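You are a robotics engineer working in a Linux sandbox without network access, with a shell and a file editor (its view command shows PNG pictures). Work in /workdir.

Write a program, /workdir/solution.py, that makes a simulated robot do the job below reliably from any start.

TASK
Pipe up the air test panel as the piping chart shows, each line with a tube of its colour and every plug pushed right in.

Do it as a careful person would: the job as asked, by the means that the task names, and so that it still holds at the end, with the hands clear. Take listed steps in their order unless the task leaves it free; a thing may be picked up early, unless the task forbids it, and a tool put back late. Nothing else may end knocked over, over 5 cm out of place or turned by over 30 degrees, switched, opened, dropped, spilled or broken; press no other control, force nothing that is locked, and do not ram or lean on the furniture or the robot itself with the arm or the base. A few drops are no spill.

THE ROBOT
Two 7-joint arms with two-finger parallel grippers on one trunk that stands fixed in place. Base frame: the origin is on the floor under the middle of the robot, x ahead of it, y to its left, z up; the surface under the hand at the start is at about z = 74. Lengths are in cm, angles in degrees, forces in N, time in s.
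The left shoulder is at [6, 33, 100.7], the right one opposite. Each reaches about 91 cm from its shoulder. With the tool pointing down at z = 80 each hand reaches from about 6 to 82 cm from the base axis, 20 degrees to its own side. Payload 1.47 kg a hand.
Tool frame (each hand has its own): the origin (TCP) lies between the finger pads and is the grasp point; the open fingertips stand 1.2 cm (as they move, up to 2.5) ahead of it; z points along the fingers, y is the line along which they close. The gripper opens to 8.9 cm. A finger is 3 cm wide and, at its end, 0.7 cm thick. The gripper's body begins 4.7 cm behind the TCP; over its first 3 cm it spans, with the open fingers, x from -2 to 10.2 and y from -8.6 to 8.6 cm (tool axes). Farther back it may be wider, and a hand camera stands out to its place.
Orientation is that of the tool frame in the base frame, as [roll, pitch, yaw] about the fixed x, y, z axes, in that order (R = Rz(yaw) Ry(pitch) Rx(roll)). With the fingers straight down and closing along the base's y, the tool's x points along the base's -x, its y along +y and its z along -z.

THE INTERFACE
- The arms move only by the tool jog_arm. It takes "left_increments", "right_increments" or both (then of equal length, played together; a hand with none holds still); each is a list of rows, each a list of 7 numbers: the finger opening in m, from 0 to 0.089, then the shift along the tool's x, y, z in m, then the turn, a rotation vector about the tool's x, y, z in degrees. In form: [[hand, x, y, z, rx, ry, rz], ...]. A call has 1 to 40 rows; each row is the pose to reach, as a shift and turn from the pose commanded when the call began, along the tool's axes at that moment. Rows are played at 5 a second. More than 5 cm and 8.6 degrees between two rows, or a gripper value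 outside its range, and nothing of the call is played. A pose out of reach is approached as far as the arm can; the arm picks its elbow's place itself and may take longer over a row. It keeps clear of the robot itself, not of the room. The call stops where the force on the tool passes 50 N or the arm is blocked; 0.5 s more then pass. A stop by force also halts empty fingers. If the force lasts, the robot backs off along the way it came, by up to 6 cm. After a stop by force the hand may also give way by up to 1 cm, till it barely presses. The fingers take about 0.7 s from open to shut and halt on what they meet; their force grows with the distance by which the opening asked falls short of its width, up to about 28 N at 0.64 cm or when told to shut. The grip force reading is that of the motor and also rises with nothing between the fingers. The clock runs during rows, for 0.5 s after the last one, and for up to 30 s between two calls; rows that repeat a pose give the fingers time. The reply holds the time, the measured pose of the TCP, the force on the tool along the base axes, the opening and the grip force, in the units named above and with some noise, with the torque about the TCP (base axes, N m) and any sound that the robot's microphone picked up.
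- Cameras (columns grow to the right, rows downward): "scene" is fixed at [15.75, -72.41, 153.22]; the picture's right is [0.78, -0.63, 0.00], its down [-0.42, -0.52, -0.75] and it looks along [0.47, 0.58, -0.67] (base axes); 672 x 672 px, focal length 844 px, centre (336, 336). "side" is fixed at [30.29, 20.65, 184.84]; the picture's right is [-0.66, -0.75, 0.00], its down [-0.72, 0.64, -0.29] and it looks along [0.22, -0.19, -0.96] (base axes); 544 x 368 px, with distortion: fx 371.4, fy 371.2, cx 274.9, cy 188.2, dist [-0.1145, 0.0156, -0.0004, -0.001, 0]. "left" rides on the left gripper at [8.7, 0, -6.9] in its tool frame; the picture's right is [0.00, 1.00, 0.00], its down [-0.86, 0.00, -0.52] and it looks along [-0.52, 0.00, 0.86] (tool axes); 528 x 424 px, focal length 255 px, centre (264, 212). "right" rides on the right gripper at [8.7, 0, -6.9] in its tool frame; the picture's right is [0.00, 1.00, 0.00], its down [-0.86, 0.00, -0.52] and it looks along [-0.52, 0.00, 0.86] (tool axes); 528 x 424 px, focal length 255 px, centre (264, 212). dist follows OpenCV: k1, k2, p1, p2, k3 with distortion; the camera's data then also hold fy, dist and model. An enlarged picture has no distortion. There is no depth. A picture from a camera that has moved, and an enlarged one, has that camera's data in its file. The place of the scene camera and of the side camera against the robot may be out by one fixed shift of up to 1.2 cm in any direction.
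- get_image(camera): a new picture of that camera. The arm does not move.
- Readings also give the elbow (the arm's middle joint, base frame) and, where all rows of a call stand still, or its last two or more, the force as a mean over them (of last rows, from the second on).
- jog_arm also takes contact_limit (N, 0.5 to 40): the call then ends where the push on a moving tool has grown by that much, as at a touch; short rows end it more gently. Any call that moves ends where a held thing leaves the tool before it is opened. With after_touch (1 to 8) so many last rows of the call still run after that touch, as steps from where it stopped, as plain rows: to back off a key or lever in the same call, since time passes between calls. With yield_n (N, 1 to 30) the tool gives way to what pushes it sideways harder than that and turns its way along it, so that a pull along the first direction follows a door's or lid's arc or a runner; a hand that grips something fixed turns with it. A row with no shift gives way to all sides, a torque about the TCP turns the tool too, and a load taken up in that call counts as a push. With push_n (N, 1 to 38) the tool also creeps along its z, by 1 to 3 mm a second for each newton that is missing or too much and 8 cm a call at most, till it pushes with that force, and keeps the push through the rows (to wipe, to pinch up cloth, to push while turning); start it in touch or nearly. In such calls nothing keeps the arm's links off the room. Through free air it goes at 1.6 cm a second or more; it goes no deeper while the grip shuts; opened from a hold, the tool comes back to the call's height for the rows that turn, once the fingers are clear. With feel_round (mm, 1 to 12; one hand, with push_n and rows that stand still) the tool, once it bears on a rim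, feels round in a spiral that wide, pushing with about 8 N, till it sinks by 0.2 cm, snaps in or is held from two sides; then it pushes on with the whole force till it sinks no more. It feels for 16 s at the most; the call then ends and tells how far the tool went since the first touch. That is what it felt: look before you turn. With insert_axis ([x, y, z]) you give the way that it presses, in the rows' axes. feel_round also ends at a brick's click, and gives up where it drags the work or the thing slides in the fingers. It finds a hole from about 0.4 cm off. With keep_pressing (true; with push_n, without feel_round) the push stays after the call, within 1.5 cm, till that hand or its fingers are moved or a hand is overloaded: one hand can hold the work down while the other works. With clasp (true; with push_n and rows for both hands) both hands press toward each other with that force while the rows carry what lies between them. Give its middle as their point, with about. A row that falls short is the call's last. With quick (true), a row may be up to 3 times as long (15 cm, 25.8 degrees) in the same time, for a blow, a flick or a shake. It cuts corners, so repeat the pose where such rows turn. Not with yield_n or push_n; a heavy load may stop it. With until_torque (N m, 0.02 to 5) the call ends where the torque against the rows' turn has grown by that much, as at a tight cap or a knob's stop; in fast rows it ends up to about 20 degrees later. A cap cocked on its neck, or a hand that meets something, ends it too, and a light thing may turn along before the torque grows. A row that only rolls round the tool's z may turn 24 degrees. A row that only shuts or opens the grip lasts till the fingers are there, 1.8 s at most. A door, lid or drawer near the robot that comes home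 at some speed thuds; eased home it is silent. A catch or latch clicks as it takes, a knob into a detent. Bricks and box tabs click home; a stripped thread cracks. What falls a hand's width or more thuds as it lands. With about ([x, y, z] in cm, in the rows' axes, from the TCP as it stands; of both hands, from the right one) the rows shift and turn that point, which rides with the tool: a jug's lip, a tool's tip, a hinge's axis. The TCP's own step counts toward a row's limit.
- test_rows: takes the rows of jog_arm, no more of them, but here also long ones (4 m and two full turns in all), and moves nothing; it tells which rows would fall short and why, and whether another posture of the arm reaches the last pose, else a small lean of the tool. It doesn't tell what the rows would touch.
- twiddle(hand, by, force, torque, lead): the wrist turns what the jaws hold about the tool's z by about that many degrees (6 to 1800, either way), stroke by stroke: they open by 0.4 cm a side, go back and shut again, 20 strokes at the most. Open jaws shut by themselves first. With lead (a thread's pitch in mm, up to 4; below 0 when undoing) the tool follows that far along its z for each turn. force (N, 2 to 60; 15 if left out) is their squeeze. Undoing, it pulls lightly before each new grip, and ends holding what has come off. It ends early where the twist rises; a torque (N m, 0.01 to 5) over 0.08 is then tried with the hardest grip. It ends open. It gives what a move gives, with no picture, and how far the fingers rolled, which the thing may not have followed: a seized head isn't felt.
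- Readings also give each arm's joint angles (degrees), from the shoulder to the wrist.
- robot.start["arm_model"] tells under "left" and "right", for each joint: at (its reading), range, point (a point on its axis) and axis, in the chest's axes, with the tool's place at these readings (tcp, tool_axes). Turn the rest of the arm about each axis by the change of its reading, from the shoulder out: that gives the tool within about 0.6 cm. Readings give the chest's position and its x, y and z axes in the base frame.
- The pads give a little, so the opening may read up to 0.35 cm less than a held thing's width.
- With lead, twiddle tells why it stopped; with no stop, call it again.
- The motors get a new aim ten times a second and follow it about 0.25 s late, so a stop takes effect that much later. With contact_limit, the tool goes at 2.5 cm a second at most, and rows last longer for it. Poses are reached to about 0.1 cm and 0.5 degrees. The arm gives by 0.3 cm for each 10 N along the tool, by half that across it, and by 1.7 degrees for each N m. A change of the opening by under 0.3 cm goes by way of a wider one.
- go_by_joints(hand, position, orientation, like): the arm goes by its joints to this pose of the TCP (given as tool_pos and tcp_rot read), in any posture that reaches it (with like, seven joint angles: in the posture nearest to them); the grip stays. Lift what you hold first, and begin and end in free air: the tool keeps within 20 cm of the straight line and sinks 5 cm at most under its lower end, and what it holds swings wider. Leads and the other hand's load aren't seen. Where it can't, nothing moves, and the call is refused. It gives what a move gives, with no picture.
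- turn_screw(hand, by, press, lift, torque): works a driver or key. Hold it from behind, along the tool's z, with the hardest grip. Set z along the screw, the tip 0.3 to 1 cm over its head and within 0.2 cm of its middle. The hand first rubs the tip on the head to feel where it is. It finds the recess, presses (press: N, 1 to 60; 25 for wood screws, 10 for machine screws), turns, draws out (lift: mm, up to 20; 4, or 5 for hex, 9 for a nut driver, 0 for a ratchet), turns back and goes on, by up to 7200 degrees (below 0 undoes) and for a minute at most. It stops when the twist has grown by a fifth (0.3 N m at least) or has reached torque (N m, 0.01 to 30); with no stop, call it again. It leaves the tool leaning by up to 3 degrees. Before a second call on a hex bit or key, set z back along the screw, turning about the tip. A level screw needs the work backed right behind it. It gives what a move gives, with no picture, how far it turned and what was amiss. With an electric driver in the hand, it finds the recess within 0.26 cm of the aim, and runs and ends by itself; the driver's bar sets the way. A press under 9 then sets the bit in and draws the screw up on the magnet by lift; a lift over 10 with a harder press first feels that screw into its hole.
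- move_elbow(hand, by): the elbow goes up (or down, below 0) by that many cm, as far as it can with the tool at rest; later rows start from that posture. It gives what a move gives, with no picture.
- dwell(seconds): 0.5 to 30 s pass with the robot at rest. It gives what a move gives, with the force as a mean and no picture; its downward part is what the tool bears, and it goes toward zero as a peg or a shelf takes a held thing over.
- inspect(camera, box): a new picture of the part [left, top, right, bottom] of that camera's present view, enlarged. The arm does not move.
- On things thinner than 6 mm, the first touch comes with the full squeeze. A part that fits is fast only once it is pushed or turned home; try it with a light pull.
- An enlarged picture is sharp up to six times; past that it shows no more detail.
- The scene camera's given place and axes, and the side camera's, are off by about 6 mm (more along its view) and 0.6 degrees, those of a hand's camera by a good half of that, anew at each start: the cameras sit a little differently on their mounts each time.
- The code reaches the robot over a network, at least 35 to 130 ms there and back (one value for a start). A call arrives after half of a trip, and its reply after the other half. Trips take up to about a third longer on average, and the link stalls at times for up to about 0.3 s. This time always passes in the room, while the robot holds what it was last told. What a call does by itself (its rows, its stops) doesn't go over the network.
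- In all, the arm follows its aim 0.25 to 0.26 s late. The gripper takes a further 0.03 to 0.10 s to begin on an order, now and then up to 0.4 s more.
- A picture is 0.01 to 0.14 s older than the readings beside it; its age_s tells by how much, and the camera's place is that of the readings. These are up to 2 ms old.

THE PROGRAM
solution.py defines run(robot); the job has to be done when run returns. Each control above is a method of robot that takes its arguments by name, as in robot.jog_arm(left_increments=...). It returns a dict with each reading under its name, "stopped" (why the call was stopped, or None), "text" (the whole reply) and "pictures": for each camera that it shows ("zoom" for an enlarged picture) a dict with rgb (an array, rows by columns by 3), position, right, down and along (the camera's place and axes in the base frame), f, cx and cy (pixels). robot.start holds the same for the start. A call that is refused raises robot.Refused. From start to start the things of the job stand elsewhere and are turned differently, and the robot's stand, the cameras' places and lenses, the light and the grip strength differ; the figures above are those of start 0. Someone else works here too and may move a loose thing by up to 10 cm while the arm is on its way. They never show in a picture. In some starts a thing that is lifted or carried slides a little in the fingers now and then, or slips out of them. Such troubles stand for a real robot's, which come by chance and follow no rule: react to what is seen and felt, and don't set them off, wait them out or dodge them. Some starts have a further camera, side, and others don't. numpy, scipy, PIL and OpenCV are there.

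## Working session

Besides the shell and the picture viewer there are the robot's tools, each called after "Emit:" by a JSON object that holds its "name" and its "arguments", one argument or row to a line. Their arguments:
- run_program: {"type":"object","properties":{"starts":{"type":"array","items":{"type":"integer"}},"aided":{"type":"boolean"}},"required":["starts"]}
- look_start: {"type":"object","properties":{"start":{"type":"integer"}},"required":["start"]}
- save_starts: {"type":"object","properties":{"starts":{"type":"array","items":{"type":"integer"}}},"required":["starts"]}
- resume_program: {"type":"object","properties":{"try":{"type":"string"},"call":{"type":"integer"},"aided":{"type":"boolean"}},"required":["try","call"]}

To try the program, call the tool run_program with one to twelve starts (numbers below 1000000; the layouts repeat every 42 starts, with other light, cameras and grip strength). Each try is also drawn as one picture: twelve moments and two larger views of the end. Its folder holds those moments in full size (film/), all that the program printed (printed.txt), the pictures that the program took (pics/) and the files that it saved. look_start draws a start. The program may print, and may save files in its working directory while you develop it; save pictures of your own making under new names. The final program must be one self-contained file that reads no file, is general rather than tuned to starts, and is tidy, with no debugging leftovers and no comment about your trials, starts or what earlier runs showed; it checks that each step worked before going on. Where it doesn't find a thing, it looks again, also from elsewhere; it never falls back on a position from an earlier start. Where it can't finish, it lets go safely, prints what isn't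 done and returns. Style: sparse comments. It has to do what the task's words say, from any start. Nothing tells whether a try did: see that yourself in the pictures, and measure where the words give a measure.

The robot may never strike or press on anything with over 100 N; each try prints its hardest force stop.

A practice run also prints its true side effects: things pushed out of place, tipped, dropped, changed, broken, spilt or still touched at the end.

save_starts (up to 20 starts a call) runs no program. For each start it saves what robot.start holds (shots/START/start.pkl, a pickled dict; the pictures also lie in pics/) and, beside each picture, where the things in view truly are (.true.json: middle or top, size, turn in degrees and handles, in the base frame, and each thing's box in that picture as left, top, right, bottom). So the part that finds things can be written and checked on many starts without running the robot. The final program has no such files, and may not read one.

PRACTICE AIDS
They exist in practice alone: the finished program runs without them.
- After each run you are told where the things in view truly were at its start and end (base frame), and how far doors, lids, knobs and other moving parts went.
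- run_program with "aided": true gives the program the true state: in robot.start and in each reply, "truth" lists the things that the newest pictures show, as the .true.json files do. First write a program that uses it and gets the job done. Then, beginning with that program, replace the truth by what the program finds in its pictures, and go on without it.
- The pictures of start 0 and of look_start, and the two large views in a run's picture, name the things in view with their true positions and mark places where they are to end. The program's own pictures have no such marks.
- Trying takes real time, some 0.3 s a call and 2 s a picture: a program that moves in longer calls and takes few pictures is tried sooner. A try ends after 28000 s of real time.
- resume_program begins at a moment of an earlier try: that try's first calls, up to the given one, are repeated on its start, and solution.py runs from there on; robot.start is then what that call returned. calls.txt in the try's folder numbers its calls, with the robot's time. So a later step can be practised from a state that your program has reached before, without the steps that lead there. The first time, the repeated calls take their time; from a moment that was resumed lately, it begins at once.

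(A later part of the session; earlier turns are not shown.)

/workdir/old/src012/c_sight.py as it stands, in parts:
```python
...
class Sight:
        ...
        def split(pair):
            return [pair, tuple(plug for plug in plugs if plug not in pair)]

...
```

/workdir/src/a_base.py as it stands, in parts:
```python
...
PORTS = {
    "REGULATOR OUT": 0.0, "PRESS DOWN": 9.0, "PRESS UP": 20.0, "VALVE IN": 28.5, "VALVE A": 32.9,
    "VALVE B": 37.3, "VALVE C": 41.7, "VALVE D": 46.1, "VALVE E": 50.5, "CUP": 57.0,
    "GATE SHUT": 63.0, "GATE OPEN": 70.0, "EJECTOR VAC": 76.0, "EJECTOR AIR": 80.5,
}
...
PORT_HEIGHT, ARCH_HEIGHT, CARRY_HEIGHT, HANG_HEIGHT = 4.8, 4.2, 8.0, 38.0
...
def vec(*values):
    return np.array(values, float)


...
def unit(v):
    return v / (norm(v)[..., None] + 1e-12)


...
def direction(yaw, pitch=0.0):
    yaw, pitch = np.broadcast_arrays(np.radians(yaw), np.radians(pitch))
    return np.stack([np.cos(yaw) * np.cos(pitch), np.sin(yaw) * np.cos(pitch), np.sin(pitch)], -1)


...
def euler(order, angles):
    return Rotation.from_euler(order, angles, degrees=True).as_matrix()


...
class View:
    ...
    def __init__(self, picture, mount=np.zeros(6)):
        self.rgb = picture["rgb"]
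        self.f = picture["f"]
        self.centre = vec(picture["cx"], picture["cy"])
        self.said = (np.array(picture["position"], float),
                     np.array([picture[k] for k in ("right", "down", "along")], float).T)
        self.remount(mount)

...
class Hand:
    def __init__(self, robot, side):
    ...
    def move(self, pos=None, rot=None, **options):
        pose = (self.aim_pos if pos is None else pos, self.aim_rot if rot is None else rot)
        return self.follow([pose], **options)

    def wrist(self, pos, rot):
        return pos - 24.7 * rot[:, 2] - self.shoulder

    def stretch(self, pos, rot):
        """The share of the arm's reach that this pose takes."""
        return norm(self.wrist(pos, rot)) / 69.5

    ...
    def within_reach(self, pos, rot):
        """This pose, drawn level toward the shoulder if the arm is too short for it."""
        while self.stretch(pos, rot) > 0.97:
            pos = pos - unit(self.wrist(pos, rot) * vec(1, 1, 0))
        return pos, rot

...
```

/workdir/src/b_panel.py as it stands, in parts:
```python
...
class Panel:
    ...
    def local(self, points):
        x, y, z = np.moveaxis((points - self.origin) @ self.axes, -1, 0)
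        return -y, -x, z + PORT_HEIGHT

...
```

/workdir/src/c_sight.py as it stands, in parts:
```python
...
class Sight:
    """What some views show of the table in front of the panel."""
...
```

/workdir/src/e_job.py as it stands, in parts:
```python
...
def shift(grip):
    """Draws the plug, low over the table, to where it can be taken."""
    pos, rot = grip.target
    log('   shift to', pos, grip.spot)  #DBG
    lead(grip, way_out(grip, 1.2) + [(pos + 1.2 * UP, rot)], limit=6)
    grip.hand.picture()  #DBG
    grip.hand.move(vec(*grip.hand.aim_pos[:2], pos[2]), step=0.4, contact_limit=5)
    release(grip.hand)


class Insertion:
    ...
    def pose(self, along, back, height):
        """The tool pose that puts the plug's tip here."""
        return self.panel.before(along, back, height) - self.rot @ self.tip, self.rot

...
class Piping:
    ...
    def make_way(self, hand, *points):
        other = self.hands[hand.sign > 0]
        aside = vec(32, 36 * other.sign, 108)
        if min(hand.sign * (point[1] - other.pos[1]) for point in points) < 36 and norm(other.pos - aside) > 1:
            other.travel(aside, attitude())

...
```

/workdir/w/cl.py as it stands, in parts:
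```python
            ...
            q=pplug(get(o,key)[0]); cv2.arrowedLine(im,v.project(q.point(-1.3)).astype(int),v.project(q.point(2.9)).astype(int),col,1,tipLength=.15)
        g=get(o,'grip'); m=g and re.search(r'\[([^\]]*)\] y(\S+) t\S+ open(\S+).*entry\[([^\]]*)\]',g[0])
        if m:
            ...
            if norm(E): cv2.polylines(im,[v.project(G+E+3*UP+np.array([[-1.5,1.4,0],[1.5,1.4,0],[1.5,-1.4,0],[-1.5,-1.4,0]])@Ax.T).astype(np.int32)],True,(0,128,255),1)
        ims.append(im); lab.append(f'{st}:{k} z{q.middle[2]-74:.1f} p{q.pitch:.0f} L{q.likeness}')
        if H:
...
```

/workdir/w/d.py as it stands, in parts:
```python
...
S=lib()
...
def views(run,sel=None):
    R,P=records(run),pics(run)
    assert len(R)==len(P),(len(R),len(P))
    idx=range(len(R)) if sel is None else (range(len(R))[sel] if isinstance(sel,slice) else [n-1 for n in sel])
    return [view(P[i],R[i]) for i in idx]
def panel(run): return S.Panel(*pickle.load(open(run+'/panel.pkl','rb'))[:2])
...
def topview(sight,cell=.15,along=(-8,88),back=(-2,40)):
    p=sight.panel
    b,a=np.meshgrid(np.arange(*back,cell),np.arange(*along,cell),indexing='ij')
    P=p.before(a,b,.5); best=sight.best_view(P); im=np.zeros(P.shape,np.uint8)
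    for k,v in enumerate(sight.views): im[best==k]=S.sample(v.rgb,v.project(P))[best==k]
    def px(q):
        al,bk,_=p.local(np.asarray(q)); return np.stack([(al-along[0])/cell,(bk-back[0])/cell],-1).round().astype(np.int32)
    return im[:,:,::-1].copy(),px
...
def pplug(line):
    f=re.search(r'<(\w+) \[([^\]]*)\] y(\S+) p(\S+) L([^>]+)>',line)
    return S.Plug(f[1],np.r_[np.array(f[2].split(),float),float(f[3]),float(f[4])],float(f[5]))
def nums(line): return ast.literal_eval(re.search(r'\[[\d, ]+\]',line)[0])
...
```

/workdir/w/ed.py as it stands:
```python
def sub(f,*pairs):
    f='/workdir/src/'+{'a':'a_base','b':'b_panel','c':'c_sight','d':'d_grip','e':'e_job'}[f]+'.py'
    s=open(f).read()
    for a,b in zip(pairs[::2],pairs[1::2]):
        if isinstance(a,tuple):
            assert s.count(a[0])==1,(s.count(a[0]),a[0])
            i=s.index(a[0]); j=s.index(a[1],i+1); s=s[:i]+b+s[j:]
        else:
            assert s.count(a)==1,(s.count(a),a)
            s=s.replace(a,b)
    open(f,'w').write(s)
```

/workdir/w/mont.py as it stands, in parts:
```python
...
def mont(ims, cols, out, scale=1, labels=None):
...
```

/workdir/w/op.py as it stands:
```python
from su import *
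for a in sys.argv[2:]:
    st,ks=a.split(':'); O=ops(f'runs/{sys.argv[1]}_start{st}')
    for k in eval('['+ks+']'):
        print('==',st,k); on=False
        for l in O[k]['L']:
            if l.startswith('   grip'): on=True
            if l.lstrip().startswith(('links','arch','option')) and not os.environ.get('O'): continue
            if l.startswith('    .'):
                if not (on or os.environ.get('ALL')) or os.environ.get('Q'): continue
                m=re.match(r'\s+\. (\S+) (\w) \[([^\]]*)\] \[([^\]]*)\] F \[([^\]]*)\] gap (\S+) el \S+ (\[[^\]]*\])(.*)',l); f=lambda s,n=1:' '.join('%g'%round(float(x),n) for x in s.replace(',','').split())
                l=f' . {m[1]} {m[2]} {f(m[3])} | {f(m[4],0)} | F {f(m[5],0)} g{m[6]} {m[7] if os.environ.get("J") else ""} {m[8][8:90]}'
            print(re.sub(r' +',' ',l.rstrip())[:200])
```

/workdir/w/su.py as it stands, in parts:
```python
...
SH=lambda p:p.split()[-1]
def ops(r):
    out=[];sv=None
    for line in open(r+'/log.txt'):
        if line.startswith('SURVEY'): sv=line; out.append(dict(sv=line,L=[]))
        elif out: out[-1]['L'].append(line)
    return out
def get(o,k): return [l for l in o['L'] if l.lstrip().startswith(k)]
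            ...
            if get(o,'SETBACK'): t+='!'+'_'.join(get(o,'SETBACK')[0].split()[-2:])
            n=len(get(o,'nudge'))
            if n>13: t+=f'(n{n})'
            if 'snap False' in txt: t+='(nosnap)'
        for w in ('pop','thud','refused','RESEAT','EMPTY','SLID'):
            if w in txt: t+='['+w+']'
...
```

```bash
cd /workdir && ./py - <<'EOF'
from ed import sub
sub('d', ("    # Ways to lay a hanging", "\n    def __init__(self, plug, line, port)"), '''    # Ways to lay a hanging tube down, measured from its first port toward its second: the hand high up
    # and low down (along, back, turn), and how the tube then lies (its bend along, its free leg's turn).
    LAYS = (((9, 7, 10), (8, 11, 60), (-3, 63)),
            ((8, 3, -15), (12, 8, 5), (0.6, 46)),
            ((1.5, 3, -50), (7, 5, 0), (1.3, 33)))
''', "for _, lies in self.LAYS", "for *_, lies in self.LAYS")
sub('e', "        aside, back, turn = move.LAYS[move.lay][0]\n", "",
('        rot = euler("z", move.side * turn)', "        self.make_way(hand, high[0]"), '''        high, low = (hand.within_reach(insertion.pose(PORTS[move.port] - move.side * aside, back, height)[0],
                                       euler("z", move.side * turn) @ insertion.rot)
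                     for (aside, back, turn), height in zip(move.LAYS[move.lay][:2], (HANG_HEIGHT, 12)))
''')
sub('a', """        while self.stretch(pos, rot) > 0.97:
            pos = pos - unit(self.wrist(pos, rot) * vec(1, 1, 0))""", """        while self.stretch(pos, rot) > 0.995:
            pos = pos - 0.5 * unit(self.wrist(pos, rot) * vec(1, 1, 0))""")
EOF
./mk; sed -i "s/'SLID'):/'HOOKED','lower end','passed its'):/; s/            n=len(get(o,'nudge'))/            if get(o,'LAY'): t+=get(o,'LAY')[0].split()[1]\n            n=len(get(o,'nudge'))/" w/su.py
```

```text
(no output)
```

Emit:
{"name": "run_program", "arguments": {
  "starts": [0,1,8,17,38,41],
  "aided": true
}}

```text
start 0: the program ran to its end; ended at 950 s after 540 calls; force stops 0; side effects: none; picture: runs/019_start0/film.png
truly, at the start (base frame, cm): black air tube middle [50.7, 9.3, 75.1]; black plug middle [62.5, 7.4, 74.7], turned -112.0 degrees; black plug middle [60.7, 2.9, 74.7], turned -112.0 degrees; white air tube middle [49.8, 31.2, 74.4]; white plug middle [61.5, 33.9, 74.7], turned -88.0 degrees; white plug middle [61.7, 29.1, 74.7], turned -88.0 degrees; blue air tube middle [42.8, -16.5, 74.4]; blue plug middle [54.5, -13.6, 74.7], turned -88.0 degrees; blue plug middle [54.6, -18.3, 74.7], turned -87.0 degrees; white air tube middle [41.7, -28.6, 74.8]; white plug middle [50.0, -20.3, 74.7], turned -57.0 degrees; white plug middle [51.5, -22.1, 74.7], turned -44.0 degrees; blue air tube middle [43.0, 11.4, 74.4]; blue plug middle [53.9, 16.5, 74.7], turned -77.0 degrees; blue plug middle [55.0, 11.8, 74.7], turned -77.0 degrees; red air tube middle [42.9, -30.6, 74.7]
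truly, at the end (base frame, cm): black air tube middle [56.3, 20.2, 77.7]; black plug middle [65.4, 34.4, 78.8], turned -88.0 degrees; black plug middle [65.4, 6.0, 78.8], turned -91.0 degrees; white air tube middle [54.0, 8.0, 77.1]; white plug middle [65.4, 14.5, 78.8], turned -90.0 degrees; white plug middle [65.4, 1.6, 78.8], turned -90.0 degrees; blue air tube middle [54.5, -20.1, 76.6]; blue plug middle [65.4, -11.6, 78.8], turned -89.0 degrees; blue plug middle [65.4, -28.5, 78.8], turned -90.0 degrees; white air tube middle [56.3, -21.4, 77.6]; white plug middle [65.4, -7.3, 78.8], turned -88.0 degrees; white plug middle [65.4, -35.5, 78.8], turned -91.0 degrees; blue air tube middle [56.4, 11.4, 77.0]; blue plug middle [65.4, 25.4, 78.8], turned -88.0 degrees; blue plug middle [65.4, -2.7, 78.8], turned -92.0 degrees; red air tube middle [56.8, -31.0, 78.3]
All seven lines are piped.

start 1: the program ran to its end; ended at 1237 s after 696 calls; force stops 0; side effects: none; picture: runs/019_start1/film.png
truly, at the start (base frame, cm): black air tube middle [55.2, -2.0, 74.4]; black plug middle [63.3, 7.0, 74.7], turned -55.0 degrees; black plug middle [66.2, 3.0, 74.7], turned -54.0 degrees; white air tube middle [53.7, 27.0, 74.4]; white plug middle [65.7, 26.6, 74.7], turned -104.0 degrees; white plug middle [64.5, 21.9, 74.7], turned -104.0 degrees; blue air tube middle [56.2, -18.0, 74.4]; blue plug middle [67.4, -13.2, 74.7], turned -77.0 degrees; blue plug middle [68.0, -18.0, 74.7], turned -77.0 degrees; white air tube middle [45.9, -20.7, 74.6]; white plug middle [56.8, -25.0, 74.7], turned -123.0 degrees; white plug middle [55.9, -26.9, 74.7], turned -110.0 degrees; blue air tube middle [49.9, 10.7, 74.4]; blue plug middle [60.3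, 16.8, 74.7], turned -71.0 degrees; blue plug middle [61.9, 12.2, 74.7], turned -71.0 degrees; red air tube middle [53.7, -40.0, 74.4]
truly, at the end (base frame, cm): black air tube middle [61.3, 20.3, 77.5]; black plug middle [70.4, 34.5, 78.8], turned -88.0 degrees; black plug middle [70.4, 6.1, 78.8], turned -92.0 degrees; white air tube middle [59.0, 8.2, 77.4]; white plug middle [70.4, 14.5, 78.8], turned -90.0 degrees; white plug middle [70.4, 1.6, 78.8], turned -90.0 degrees; blue air tube middle [59.3, -20.1, 77.3]; blue plug middle [70.4, -11.6, 78.8], turned -90.0 degrees; blue plug middle [70.3, -28.5, 78.8], turned -90.0 degrees; white air tube middle [61.4, -21.4, 77.3]; white plug middle [70.4, -7.3, 78.8], turned -88.0 degrees; white plug middle [70.4, -35.4, 78.8], turned -92.0 degrees; blue air tube middle [61.3, 11.2, 77.1]; blue plug middle [70.4, 25.4, 78.8], turned -88.0 degrees; blue plug middle [70.3, -2.7, 78.8], turned -92.0 degrees; red air tube middle [62.0, -31.1, 76.9]
All seven lines are piped.

start 8: the program ran to its end; ended at 1238 s after 712 calls; force stops 0; side effects: none; picture: runs/019_start8/film.png
truly, at the start (base frame, cm): black air tube middle [43.6, 16.4, 74.9]; black plug middle [53.9, 11.6, 74.8], turned 72.0 degrees; black plug middle [50.9, 7.4, 74.7], turned 33.0 degrees; white air tube middle [37.0, 29.7, 74.5]; white plug middle [47.8, 33.8, 74.9], turned 118.0 degrees; white plug middle [48.4, 30.6, 74.7], turned 88.0 degrees; blue air tube middle [42.5, -3.3, 75.2]; blue plug middle [53.0, -7.7, 74.7], turned 75.0 degrees; blue plug middle [51.1, -11.0, 74.8], turned 41.0 degrees; white air tube middle [34.6, -17.5, 74.4]; white plug middle [46.6, -16.1, 74.7], turned -95.0 degrees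; white plug middle [46.2, -20.9, 74.7], turned -95.0 degrees; blue air tube middle [38.6, 18.6, 74.6]; blue plug middle [50.0, 22.2, 74.7], turned -81.0 degrees; blue plug middle [50.1, 20.4, 74.7], turned -72.0 degrees; red air tube middle [31.1, -26.8, 74.4]
truly, at the end (base frame, cm): black air tube middle [51.3, 25.1, 77.7]; black plug middle [60.3, 11.0, 78.8], turned 88.0 degrees; black plug middle [60.4, 39.4, 78.8], turned 92.0 degrees; white air tube middle [49.1, 13.3, 77.2]; white plug middle [60.4, 6.6, 78.8], turned 90.0 degrees; white plug middle [60.4, 19.5, 78.8], turned 90.0 degrees; blue air tube middle [49.3, -15.2, 77.7]; blue plug middle [60.4, -6.6, 78.8], turned -89.0 degrees; blue plug middle [60.4, -23.5, 78.8], turned -90.0 degrees; white air tube middle [51.4, -16.2, 77.1]; white plug middle [60.3, -2.3, 78.8], turned -88.0 degrees; white plug middle [60.3, -30.5, 78.8], turned -92.0 degrees; blue air tube middle [51.2, 16.1, 77.8]; blue plug middle [60.4, 30.4, 78.8], turned -88.0 degrees; blue plug middle [60.4, 2.2, 78.8], turned -91.0 degrees; red air tube middle [52.0, -26.0, 77.4]
All seven lines are piped.

start 17: the program ran to its end; ended at 1026 s after 590 calls; force stops 0; side effects: none; picture: runs/019_start17/film.png
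truly, at the start (base frame, cm): black air tube middle [45.9, 7.9, 74.9]; black plug middle [57.8, 8.2, 74.7], turned -102.0 degrees; black plug middle [56.8, 3.4, 74.7], turned -101.0 degrees; white air tube middle [43.8, 20.7, 74.4]; white plug middle [54.6, 26.0, 74.7], turned -75.0 degrees; white plug middle [55.8, 21.4, 74.7], turned -75.0 degrees; blue air tube middle [37.1, -14.4, 74.9]; blue plug middle [48.8, -15.6, 74.7], turned -106.0 degrees; blue plug middle [48.5, -16.9, 75.3], turned -95.0 degrees; white air tube middle [44.1, -20.4, 74.4]; white plug middle [56.3, -18.6, 74.7], turned -107.0 degrees; white plug middle [54.8, -23.1, 74.7], turned -108.0 degrees; blue air tube middle [30.0, 7.2, 74.3]; blue plug middle [41.4, 10.8, 74.7], turned -84.0 degrees; blue plug middle [42.0, 6.1, 74.7], turned -84.0 degrees; red air tube middle [45.5, -43.8, 74.4]
truly, at the end (base frame, cm): black air tube middle [51.4, 20.2, 77.1]; black plug middle [60.4, 34.4, 78.8], turned -88.0 degrees; black plug middle [60.4, 6.1, 78.8], turned -92.0 degrees; white air tube middle [49.1, 8.2, 77.0]; white plug middle [60.4, 14.5, 78.8], turned -90.0 degrees; white plug middle [60.4, 1.6, 78.8], turned -90.0 degrees; blue air tube middle [49.3, -20.0, 77.4]; blue plug middle [60.3, -28.5, 78.8], turned 89.0 degrees; blue plug middle [60.4, -11.6, 78.8], turned 90.0 degrees; white air tube middle [51.4, -21.6, 78.0]; white plug middle [60.4, -7.2, 78.8], turned -90.0 degrees; white plug middle [60.4, -35.5, 78.8], turned -91.0 degrees; blue air tube middle [51.4, 11.3, 77.3]; blue plug middle [60.4, 25.4, 78.8], turned -88.0 degrees; blue plug middle [60.4, -2.7, 78.8], turned -92.0 degrees; red air tube middle [52.0, -31.0, 77.2]
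All seven lines are piped.

start 38: the program ran to its end; ended at 1463 s after 820 calls; force stops 0; side effects: none; picture: runs/019_start38/film.png
truly, at the start (base frame, cm): black air tube middle [55.6, 7.9, 74.6]; black plug middle [66.8, 11.6, 74.7], turned -83.0 degrees; black plug middle [67.4, 6.8, 74.7], turned -83.0 degrees; white air tube middle [53.8, 32.3, 74.4]; white plug middle [65.7, 30.6, 74.7], turned -110.0 degrees; white plug middle [64.0, 26.0, 74.7], turned -110.0 degrees; blue air tube middle [46.1, -5.0, 74.8]; blue plug middle [57.5, -5.3, 75.0], turned 96.0 degrees; blue plug middle [56.5, -10.1, 74.7], turned 57.0 degrees; white air tube middle [58.3, -29.9, 75.1]; white plug middle [67.0, -22.1, 74.7], turned 139.0 degrees; white plug middle [68.4, -24.4, 74.8], turned 111.0 degrees; blue air tube middle [46.0, 12.5, 74.4]; blue plug middle [57.7, 15.0, 74.7], turned -90.0 degrees; blue plug middle [57.8, 10.2, 74.7], turned -90.0 degrees; red air tube middle [54.4, -29.8, 74.8]
truly, at the end (base frame, cm): black air tube middle [61.3, 25.3, 77.3]; black plug middle [70.4, 39.4, 78.8], turned -88.0 degrees; black plug middle [70.4, 11.0, 78.8], turned -92.0 degrees; white air tube middle [59.0, 13.1, 77.5]; white plug middle [70.4, 19.5, 78.8], turned -90.0 degrees; white plug middle [70.4, 6.6, 78.8], turned -90.0 degrees; blue air tube middle [56.1, -21.6, 76.1]; blue plug middle [70.4, -23.5, 78.8], turned 90.0 degrees; blue plug middle [58.8, -7.5, 74.7], turned 156.0 degrees; white air tube middle [61.3, -16.3, 77.6]; white plug middle [70.4, -30.5, 78.8], turned 88.0 degrees; white plug middle [70.4, -2.3, 78.8], turned 91.0 degrees; blue air tube middle [61.3, 16.3, 77.3]; blue plug middle [70.4, 30.4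, 78.8], turned -89.0 degrees; blue plug middle [70.4, 2.2, 78.8], turned -92.0 degrees; red air tube middle [61.8, -26.0, 77.9]
Stopped: cap
Not done: blue tube into VALVE D

start 41: the program ran to its end; ended at 1082 s after 600 calls; force stops 0; side effects: none; picture: runs/019_start41/film.png
truly, at the start (base frame, cm): black air tube middle [35.3, 9.3, 74.4]; black plug middle [47.1, 11.4, 74.7], turned -91.0 degrees; black plug middle [47.0, 6.6, 74.7], turned -91.0 degrees; white air tube middle [34.5, 32.9, 74.4]; white plug middle [46.4, 34.6, 74.7], turned -93.0 degrees; white plug middle [46.1, 29.8, 74.7], turned -93.0 degrees; blue air tube middle [29.0, -8.4, 74.6]; blue plug middle [40.2, -5.0, 74.7], turned -83.0 degrees; blue plug middle [40.7, -6.9, 74.7], turned -74.0 degrees; white air tube middle [29.9, -15.7, 74.6]; white plug middle [41.6, -17.9, 74.7], turned -111.0 degrees; white plug middle [40.0, -22.1, 74.7], turned -110.0 degrees; blue air tube middle [37.4, 22.1, 74.4]; blue plug middle [49.4, 21.0, 74.7], turned -107.0 degrees; blue plug middle [48.0, 16.4, 74.7], turned -107.0 degrees; red air tube middle [40.6, -24.5, 74.4]
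truly, at the end (base frame, cm): black air tube middle [46.5, 25.3, 77.2]; black plug middle [55.4, 39.4, 78.8], turned -89.0 degrees; black plug middle [55.4, 11.0, 78.8], turned -92.0 degrees; white air tube middle [44.0, 13.1, 77.2]; white plug middle [55.4, 19.5, 78.8], turned -90.0 degrees; white plug middle [55.4, 6.6, 78.8], turned -91.0 degrees; blue air tube middle [44.2, -15.3, 77.8]; blue plug middle [55.4, -6.6, 78.8], turned -89.0 degrees; blue plug middle [55.3, -23.5, 78.8], turned -90.0 degrees; white air tube middle [47.0, -17.8, 77.1]; white plug middle [55.4, -2.3, 78.8], turned -87.0 degrees; white plug middle [55.3, -30.5, 78.7], turned -89.0 degrees; blue air tube middle [46.4, 16.3, 77.3]; blue plug middle [55.4, 30.4, 78.8], turned -88.0 degrees; blue plug middle [55.4, 2.2, 78.8], turned -91.0 degrees; red air tube middle [47.9, -25.7, 77.6]
All seven lines are piped.
```

```bash
cd /workdir; ./py w/su.py 'runs/019*'
```

```text
0 950.3 OK 0:D1[lower end] 1:SHUT 2:DOWN2 3:B 4:IN^2 5:OUT 6:C~tu 7:C2 8:OPEN 9:CUP0 10:VAC 11:AIR2(nosnap) 12:E 13:A2 14:UP(n22)[RESEAT] 15:-
1 1237.3 OK 0:E1 1:AIR 2:DOWN0 3:B 4:VAC2 5:CUP 6:IN!was_lifted 7:OUT0 8:IN 9:UP^!was_lifted 10:UP0(n14) 11:A^ 12:SHUT~tu 13:SHUT~tu!on_something 14:SHUT~tu!on_something 15:C~tu 16:OPEN0 17:C 18:SHUT~tu 19:SHUT0 20:D~tu 21:D~tu 22:D 23:-
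8 1237.8 OK 0:OPEN0[lower end] 1:C 2:E0 3:AIR^ 4:OUT1 5:IN 6:SHUT^!was_lifted 7:CUP0 8:VAC 9:DOWN!was_lifted 10:SHUT^0 11:D 12:DOWN!was_lifted 13:B!was_lifted 14:DOWN!was_lifted 15:UP~tu 16:UP~st[lower end] 17:B0[lower end] 18:DOWN^ 19:UP~st 20:UP2[lower end] 21:- 22:- 23:A!was_seen 24:A^ 25:-
17 1025.9 OK 0:IN2 1:OUT 2:DOWN2 3:B 4:UP^0 5:A 6:E0 7:AIR 8:CUP2 9:VAC[lower end] 10:SHUT~tu 11:SHUT~st[lower end] 12:SHUT2[lower end] 13:D 14:OPEN~tu 15:OPEN0 16:C~tu 17:C^ 18:-
38 1463.3 FAIL Stopped: cap Not done: blue tube into VA 0:OUT0[lower end] 1:IN 2:DOWN0 3:B^ 4:UP^!go_in0(n29)(nosnap)[RESEAT][EMPTY] 5:UP0 6:A 7:OPEN~tu 8:VAC0[lower end] 9:CUP 10:OPEN~tu 11:OPEN~tu[lower end] 12:C~st[lower end] 13:OPEN2[lower end] 14:C^ 15:D~tu 16:D~st[lower end] 17:D~st[lower end] 18:E~st[lower end] 19:E2 20:AIR 21:D~tu 22:D!on_something[lower end] 23:D~st 24:SHUT0 25:-
41 1081.6 OK 0:OUT2(nosnap) 1:IN 2:DOWN0 3:B 4:C0 5:OPEN~sl 6:OPEN 7:E0 8:AIR^!too_shallow 9:AIR^ 10:CUP^0 11:VAC 12:UP~tu 13:UP0 14:A(n14) 15:SHUT~tu 16:SHUT0 17:D(n19)[RESEAT] 18:-
```

```bash
cd /workdir && cp -r src old/src019 && cat > w/la.py <<'EOF'
# landing statistics
from su import *
rows=[]
for r in sorted(glob.glob(sys.argv[1])):
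    O=ops(r); p=panel(r)
    for k,o in enumerate(O[:-1]):
        l=get(o,'LAY')
        if not l or not get(o,'PLUGGED'): continue
        port=get(o,'PLUGGED')[0].split(None,1)[1].strip(); line=[e for e in S.CHART if port in e][0]; side=1 if port==line[2] else -1
        m=re.search(r'LAY (\d) \(([^,]*), ([^)]*)\) (\S+)',l[0])
        n=next((x for x in O[k+1:] if get(x,'fitted') and line[0] in get(x,'fitted')[0]),None)
        if not n: continue
        q=pplug(get(n,'fitted')[0]); a,b,h=p.local(q.middle); P=S.PORTS[port]
        rows.append((m[1],m[4],f"{r.split('start')[1]}:{k}",SH(port),'pred %.1f %.1f'%((P-float(m[2]))*side,float(m[3])),'got %.1f %.1f h%.1f y%.0f p%.0f'%((P-a)*side,b,h,q.yaw*side,q.pitch)))
for x in sorted(rows): print(*x)
EOF
./py w/la.py 'runs/019*'; ./py w/op.py 019 1:6,9 8:6,9,13 | grep -E '==|grip|stopped|gap'; A=1 H=0 ./py w/cl.py 019 1:6,9 8:6,9,12,13
```

```text
0 13.2 17:15 OPEN pred 14.8 14.4 got 13.0 19.2 h0.7 y69 p-0
0 13.4 1:16 OPEN pred 14.8 14.4 got 12.5 21.2 h0.9 y74 p-10
0 4.1 38:8 VAC pred 14.6 14.1 got 14.2 17.4 h0.9 y77 p-10
0 4.2 8:10 SHUT pred 14.7 14.2 got 15.4 14.1 h0.7 y70 p-0
0 4.3 8:7 CUP pred 14.7 14.3 got 15.9 16.8 h0.7 y78 p-0
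0 4.5 41:4 C pred 14.8 14.4 got 11.5 21.9 h1.3 y97 p-9
0 4.5 41:7 E pred 14.8 14.4 got 16.8 7.6 h0.8 y60 p-5
0 4.6 41:16 SHUT pred 14.8 14.4 got 14.9 11.3 h0.7 y59 p-0
0 4.8 0:9 CUP pred 14.8 14.4 got 14.9 10.9 h0.7 y56 p-0
0 4.8 38:0 OUT pred 14.8 14.4 got 14.1 19.0 h0.9 y82 p-7
0 4.8 8:0 OPEN pred 14.8 14.4 got 14.5 17.7 h0.8 y75 p-6
0 4.9 17:6 E pred 14.8 14.4 got 15.1 13.9 h0.7 y69 p-0
0 4.9 1:2 DOWN pred 14.8 14.4 got 15.1 14.0 h0.7 y70 p-0
0 4.9 38:2 DOWN pred 14.8 14.4 got 14.8 12.1 h0.7 y61 p-0
0 4.9 41:2 DOWN pred 14.8 14.4 got 14.8 18.7 h0.7 y85 p-0
0 4.9 8:2 E pred 14.8 14.4 got 14.8 10.3 h0.7 y55 p-0
0 5.1 17:4 UP pred 14.8 14.4 got 15.1 11.3 h0.7 y60 p0
0 5.4 38:5 UP pred 14.8 14.4 got 15.2 11.6 h0.7 y60 p-0
0 6.6 1:7 OUT pred 14.8 14.4 got 15.1 19.4 h0.8 y85 p-5
0 6.8 41:10 CUP pred 14.8 14.4 got 15.8 14.1 h0.7 y75 p-0
0 6.8 8:17 B pred 14.8 14.4 got 15.0 13.7 h0.7 y70 p0
0 7.2 1:10 UP pred 14.8 14.4 got 14.9 10.9 h0.7 y60 p-0
0 8.4 41:13 UP pred 14.8 14.4 got 14.9 11.7 h0.7 y62 p0
0 9.0 1:19 SHUT pred 14.8 14.4 got 12.4 10.5 h0.7 y53 p-0
1 -4.4 8:4 OUT pred 7.9 4.9 got 14.9 11.1 h0.7 y54 p-0
1 4.7 0:0 D pred 15.0 9.6 got 18.9 11.6 h0.9 y53 p-8
1 4.9 1:0 E pred 15.0 9.6 got 17.3 11.0 h0.9 y51 p-7
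2 -3.2 8:20 UP pred 5.3 3.9 got 49.2 5.0 h4.7 y-164 p-17
2 -4.0 38:13 OPEN pred 4.6 3.8 got 14.5 8.0 h0.7 y42 p0
2 -4.8 17:12 SHUT pred 4.1 3.7 got 14.0 8.7 h0.7 y48 p-0
2 10.1 0:7 C pred 12.2 6.7 got 15.2 7.7 h0.9 y38 p-10
2 2.3 1:4 VAC pred 10.4 5.7 got 14.0 6.2 h0.8 y35 p-5
2 2.9 0:11 AIR pred 10.9 5.9 got 11.1 8.4 h4.5 y33 p14
2 2.9 17:2 DOWN pred 10.9 6.0 got 12.4 6.7 h0.9 y39 p-11
2 2.9 38:19 E pred 10.9 5.9 got 13.2 7.9 h2.2 y43 p-14
2 3.6 0:4 IN pred 11.4 6.3 got 9.7 4.3 h0.7 y24 p0
2 4.8 0:13 A pred 12.2 6.7 got 16.5 8.6 h2.2 y49 p-11
2 4.8 0:2 DOWN pred 12.2 6.7 got 12.9 6.4 h0.7 y38 p-0
2 4.8 17:0 IN pred 12.2 6.7 got 12.7 7.8 h0.7 y29 p-0
2 5.0 41:0 OUT pred 12.2 6.7 got 14.3 7.2 h0.9 y36 p-7
2 5.1 17:8 CUP pred 12.2 6.7 got 13.1 6.5 h0.8 y34 p-5
== 1 6
 grip <sleeve DIRECT left [65.52 2.36 74.62] y35 t15.0 open2.9 a-0.3 rooms[1.95 1.95] entry[0. 0.] c1.4>
 gap 1.41
 . 409.1 l 63.6 3 89.8 | 180 -15 34 | F 2 1 -5 g1.41 'stopped': "stopped in row 16 (left hand): the force on the tool changed by as muc
== 1 9
 grip <sleeve DIRECT left [64.79 26.77 74.62] y-14 t15.0 open2.9 a-0.3 rooms[1.95 1.95] entry[-0.37 0.6 ] c1.5>
 gap 1.4
 . 576.5 l 63.9 27.6 90.9 | -180 -15 -13 | F 2 -0 -6 g1.4 'stopped': "stopped in row 17 (left hand): the force on the tool changed by as muc
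== 8 6
 grip <sleeve DIRECT right [52.19 -7.49 74.84] y-16 t15.0 open2.4 a-0.3 rooms[1.95 1.02] entry[ 1.92 -0.55] c3.5>
 gap 1.41
 . 436.5 r 53.9 -7.7 89.4 | -180 -10 -16 | F 2 -0 -7 g1.41 'stopped': "stopped in row 17 (right hand): the force on the tool changed by as mu
 . 442.1 r 53.7 -7.7 77.9 | 180 -9 -16 | F -0 0 1 g1.37 'stopped': "stopped in row 13 (right hand): the force on the tool changed by as mu
== 8 9
 grip <sleeve DIRECT left [51.83 21.42 74.69] y42 t15.0 open2.4 a-0.3 rooms[1.95 0.98] entry[0. 0.] c1.5>
 gap 1.42
 . 589.1 l 51.4 21.3 89 | 180 -15 42 | F 3 -0 -5 g1.42 'stopped': "stopped in row 15 (left hand): the force on the tool changed by as muc
== 8 13
 grip <sleeve DIRECT left [54.04 18.79 74.69] y43 t15.0 open2.9 a-0.3 rooms[1.95 1.95] entry[0. 0.] c1.2>
 gap 1.41
 . 796.8 l 53.6 18.4 90.4 | -180 -15 43 | F 2 -0 -6 g1.41 'stopped': "stopped in row 17 (left hand): the force on the tool changed by as muc
```

View /tmp/a.png

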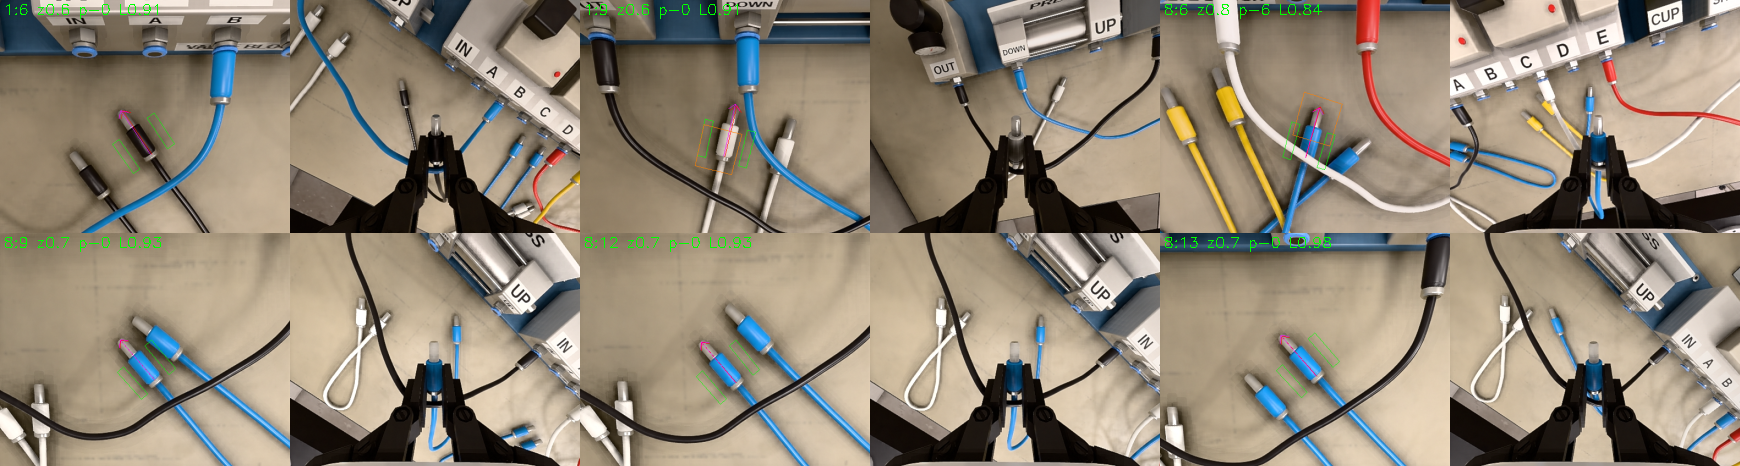

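```bash
cd /workdir && cat > w/tv.py <<'EOF'
# top views of surveys: tv.py RUNNO start:i,j,k ...  (env W=width around the handled plug)
from su import *
ims=[];lab=[]; W=float(os.environ.get('W',48))
for a in sys.argv[2:]:
    st,ks=a.split(':'); r=f'runs/{sys.argv[1]}_start{st}'; O=ops(r); p=panel(r); c=40
    for k in (range(len(O)) if ks=='' else eval('['+ks+']')):
        o=O[k]; V=views(r,nums(o['sv'])); sg=S.Sight.__new__(S.Sight); sg.views=V; sg.panel=p
        h=get(o,'HANDLE'); f=lambda s:np.array(s.replace(',',' ').split(),float)
        if h: q=pplug(h[0]); c=round(p.local(q.middle)[0]/22-.8)*22+18
        lo=np.clip(c-W/2,-8,88-W); im,px=topview(sg,.18,along=(lo,lo+W),back=(-2,36))
        if h: cv2.circle(im,px(q.middle),9,(255,0,255),1)
        g=get(o,'grip'); m=g and re.search(r'\[([^\]]*)\] y',g[0])
        if m: cv2.circle(im,px(f(m[1])),4,(0,255,0),2)
        t=get(o,'shift to')
        if t:
            m=re.search(r'array\(\[([^\]]*)\]\), ([^,]*),',t[0]); s=f(m[1]); d=S.direction(float(m[2])); cv2.arrowedLine(im,px(s-1.7*d),px(s+2.9*d),(0,255,0),1,tipLength=.3)
        ims.append(im); lab.append(f'{st}:{k}')
mont(ims,int(288//W),'/tmp/a.png',1,lab)
EOF
./py w/tv.py 019 38:7,8,10,11,12,13,14,15,16,17,18,19,21,22,23,24 17:10,11,12,14,15,16,17 1:12,13,15,18,19,20,21,22 8:15,16,19,20,21
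```

```text
(no output)
```

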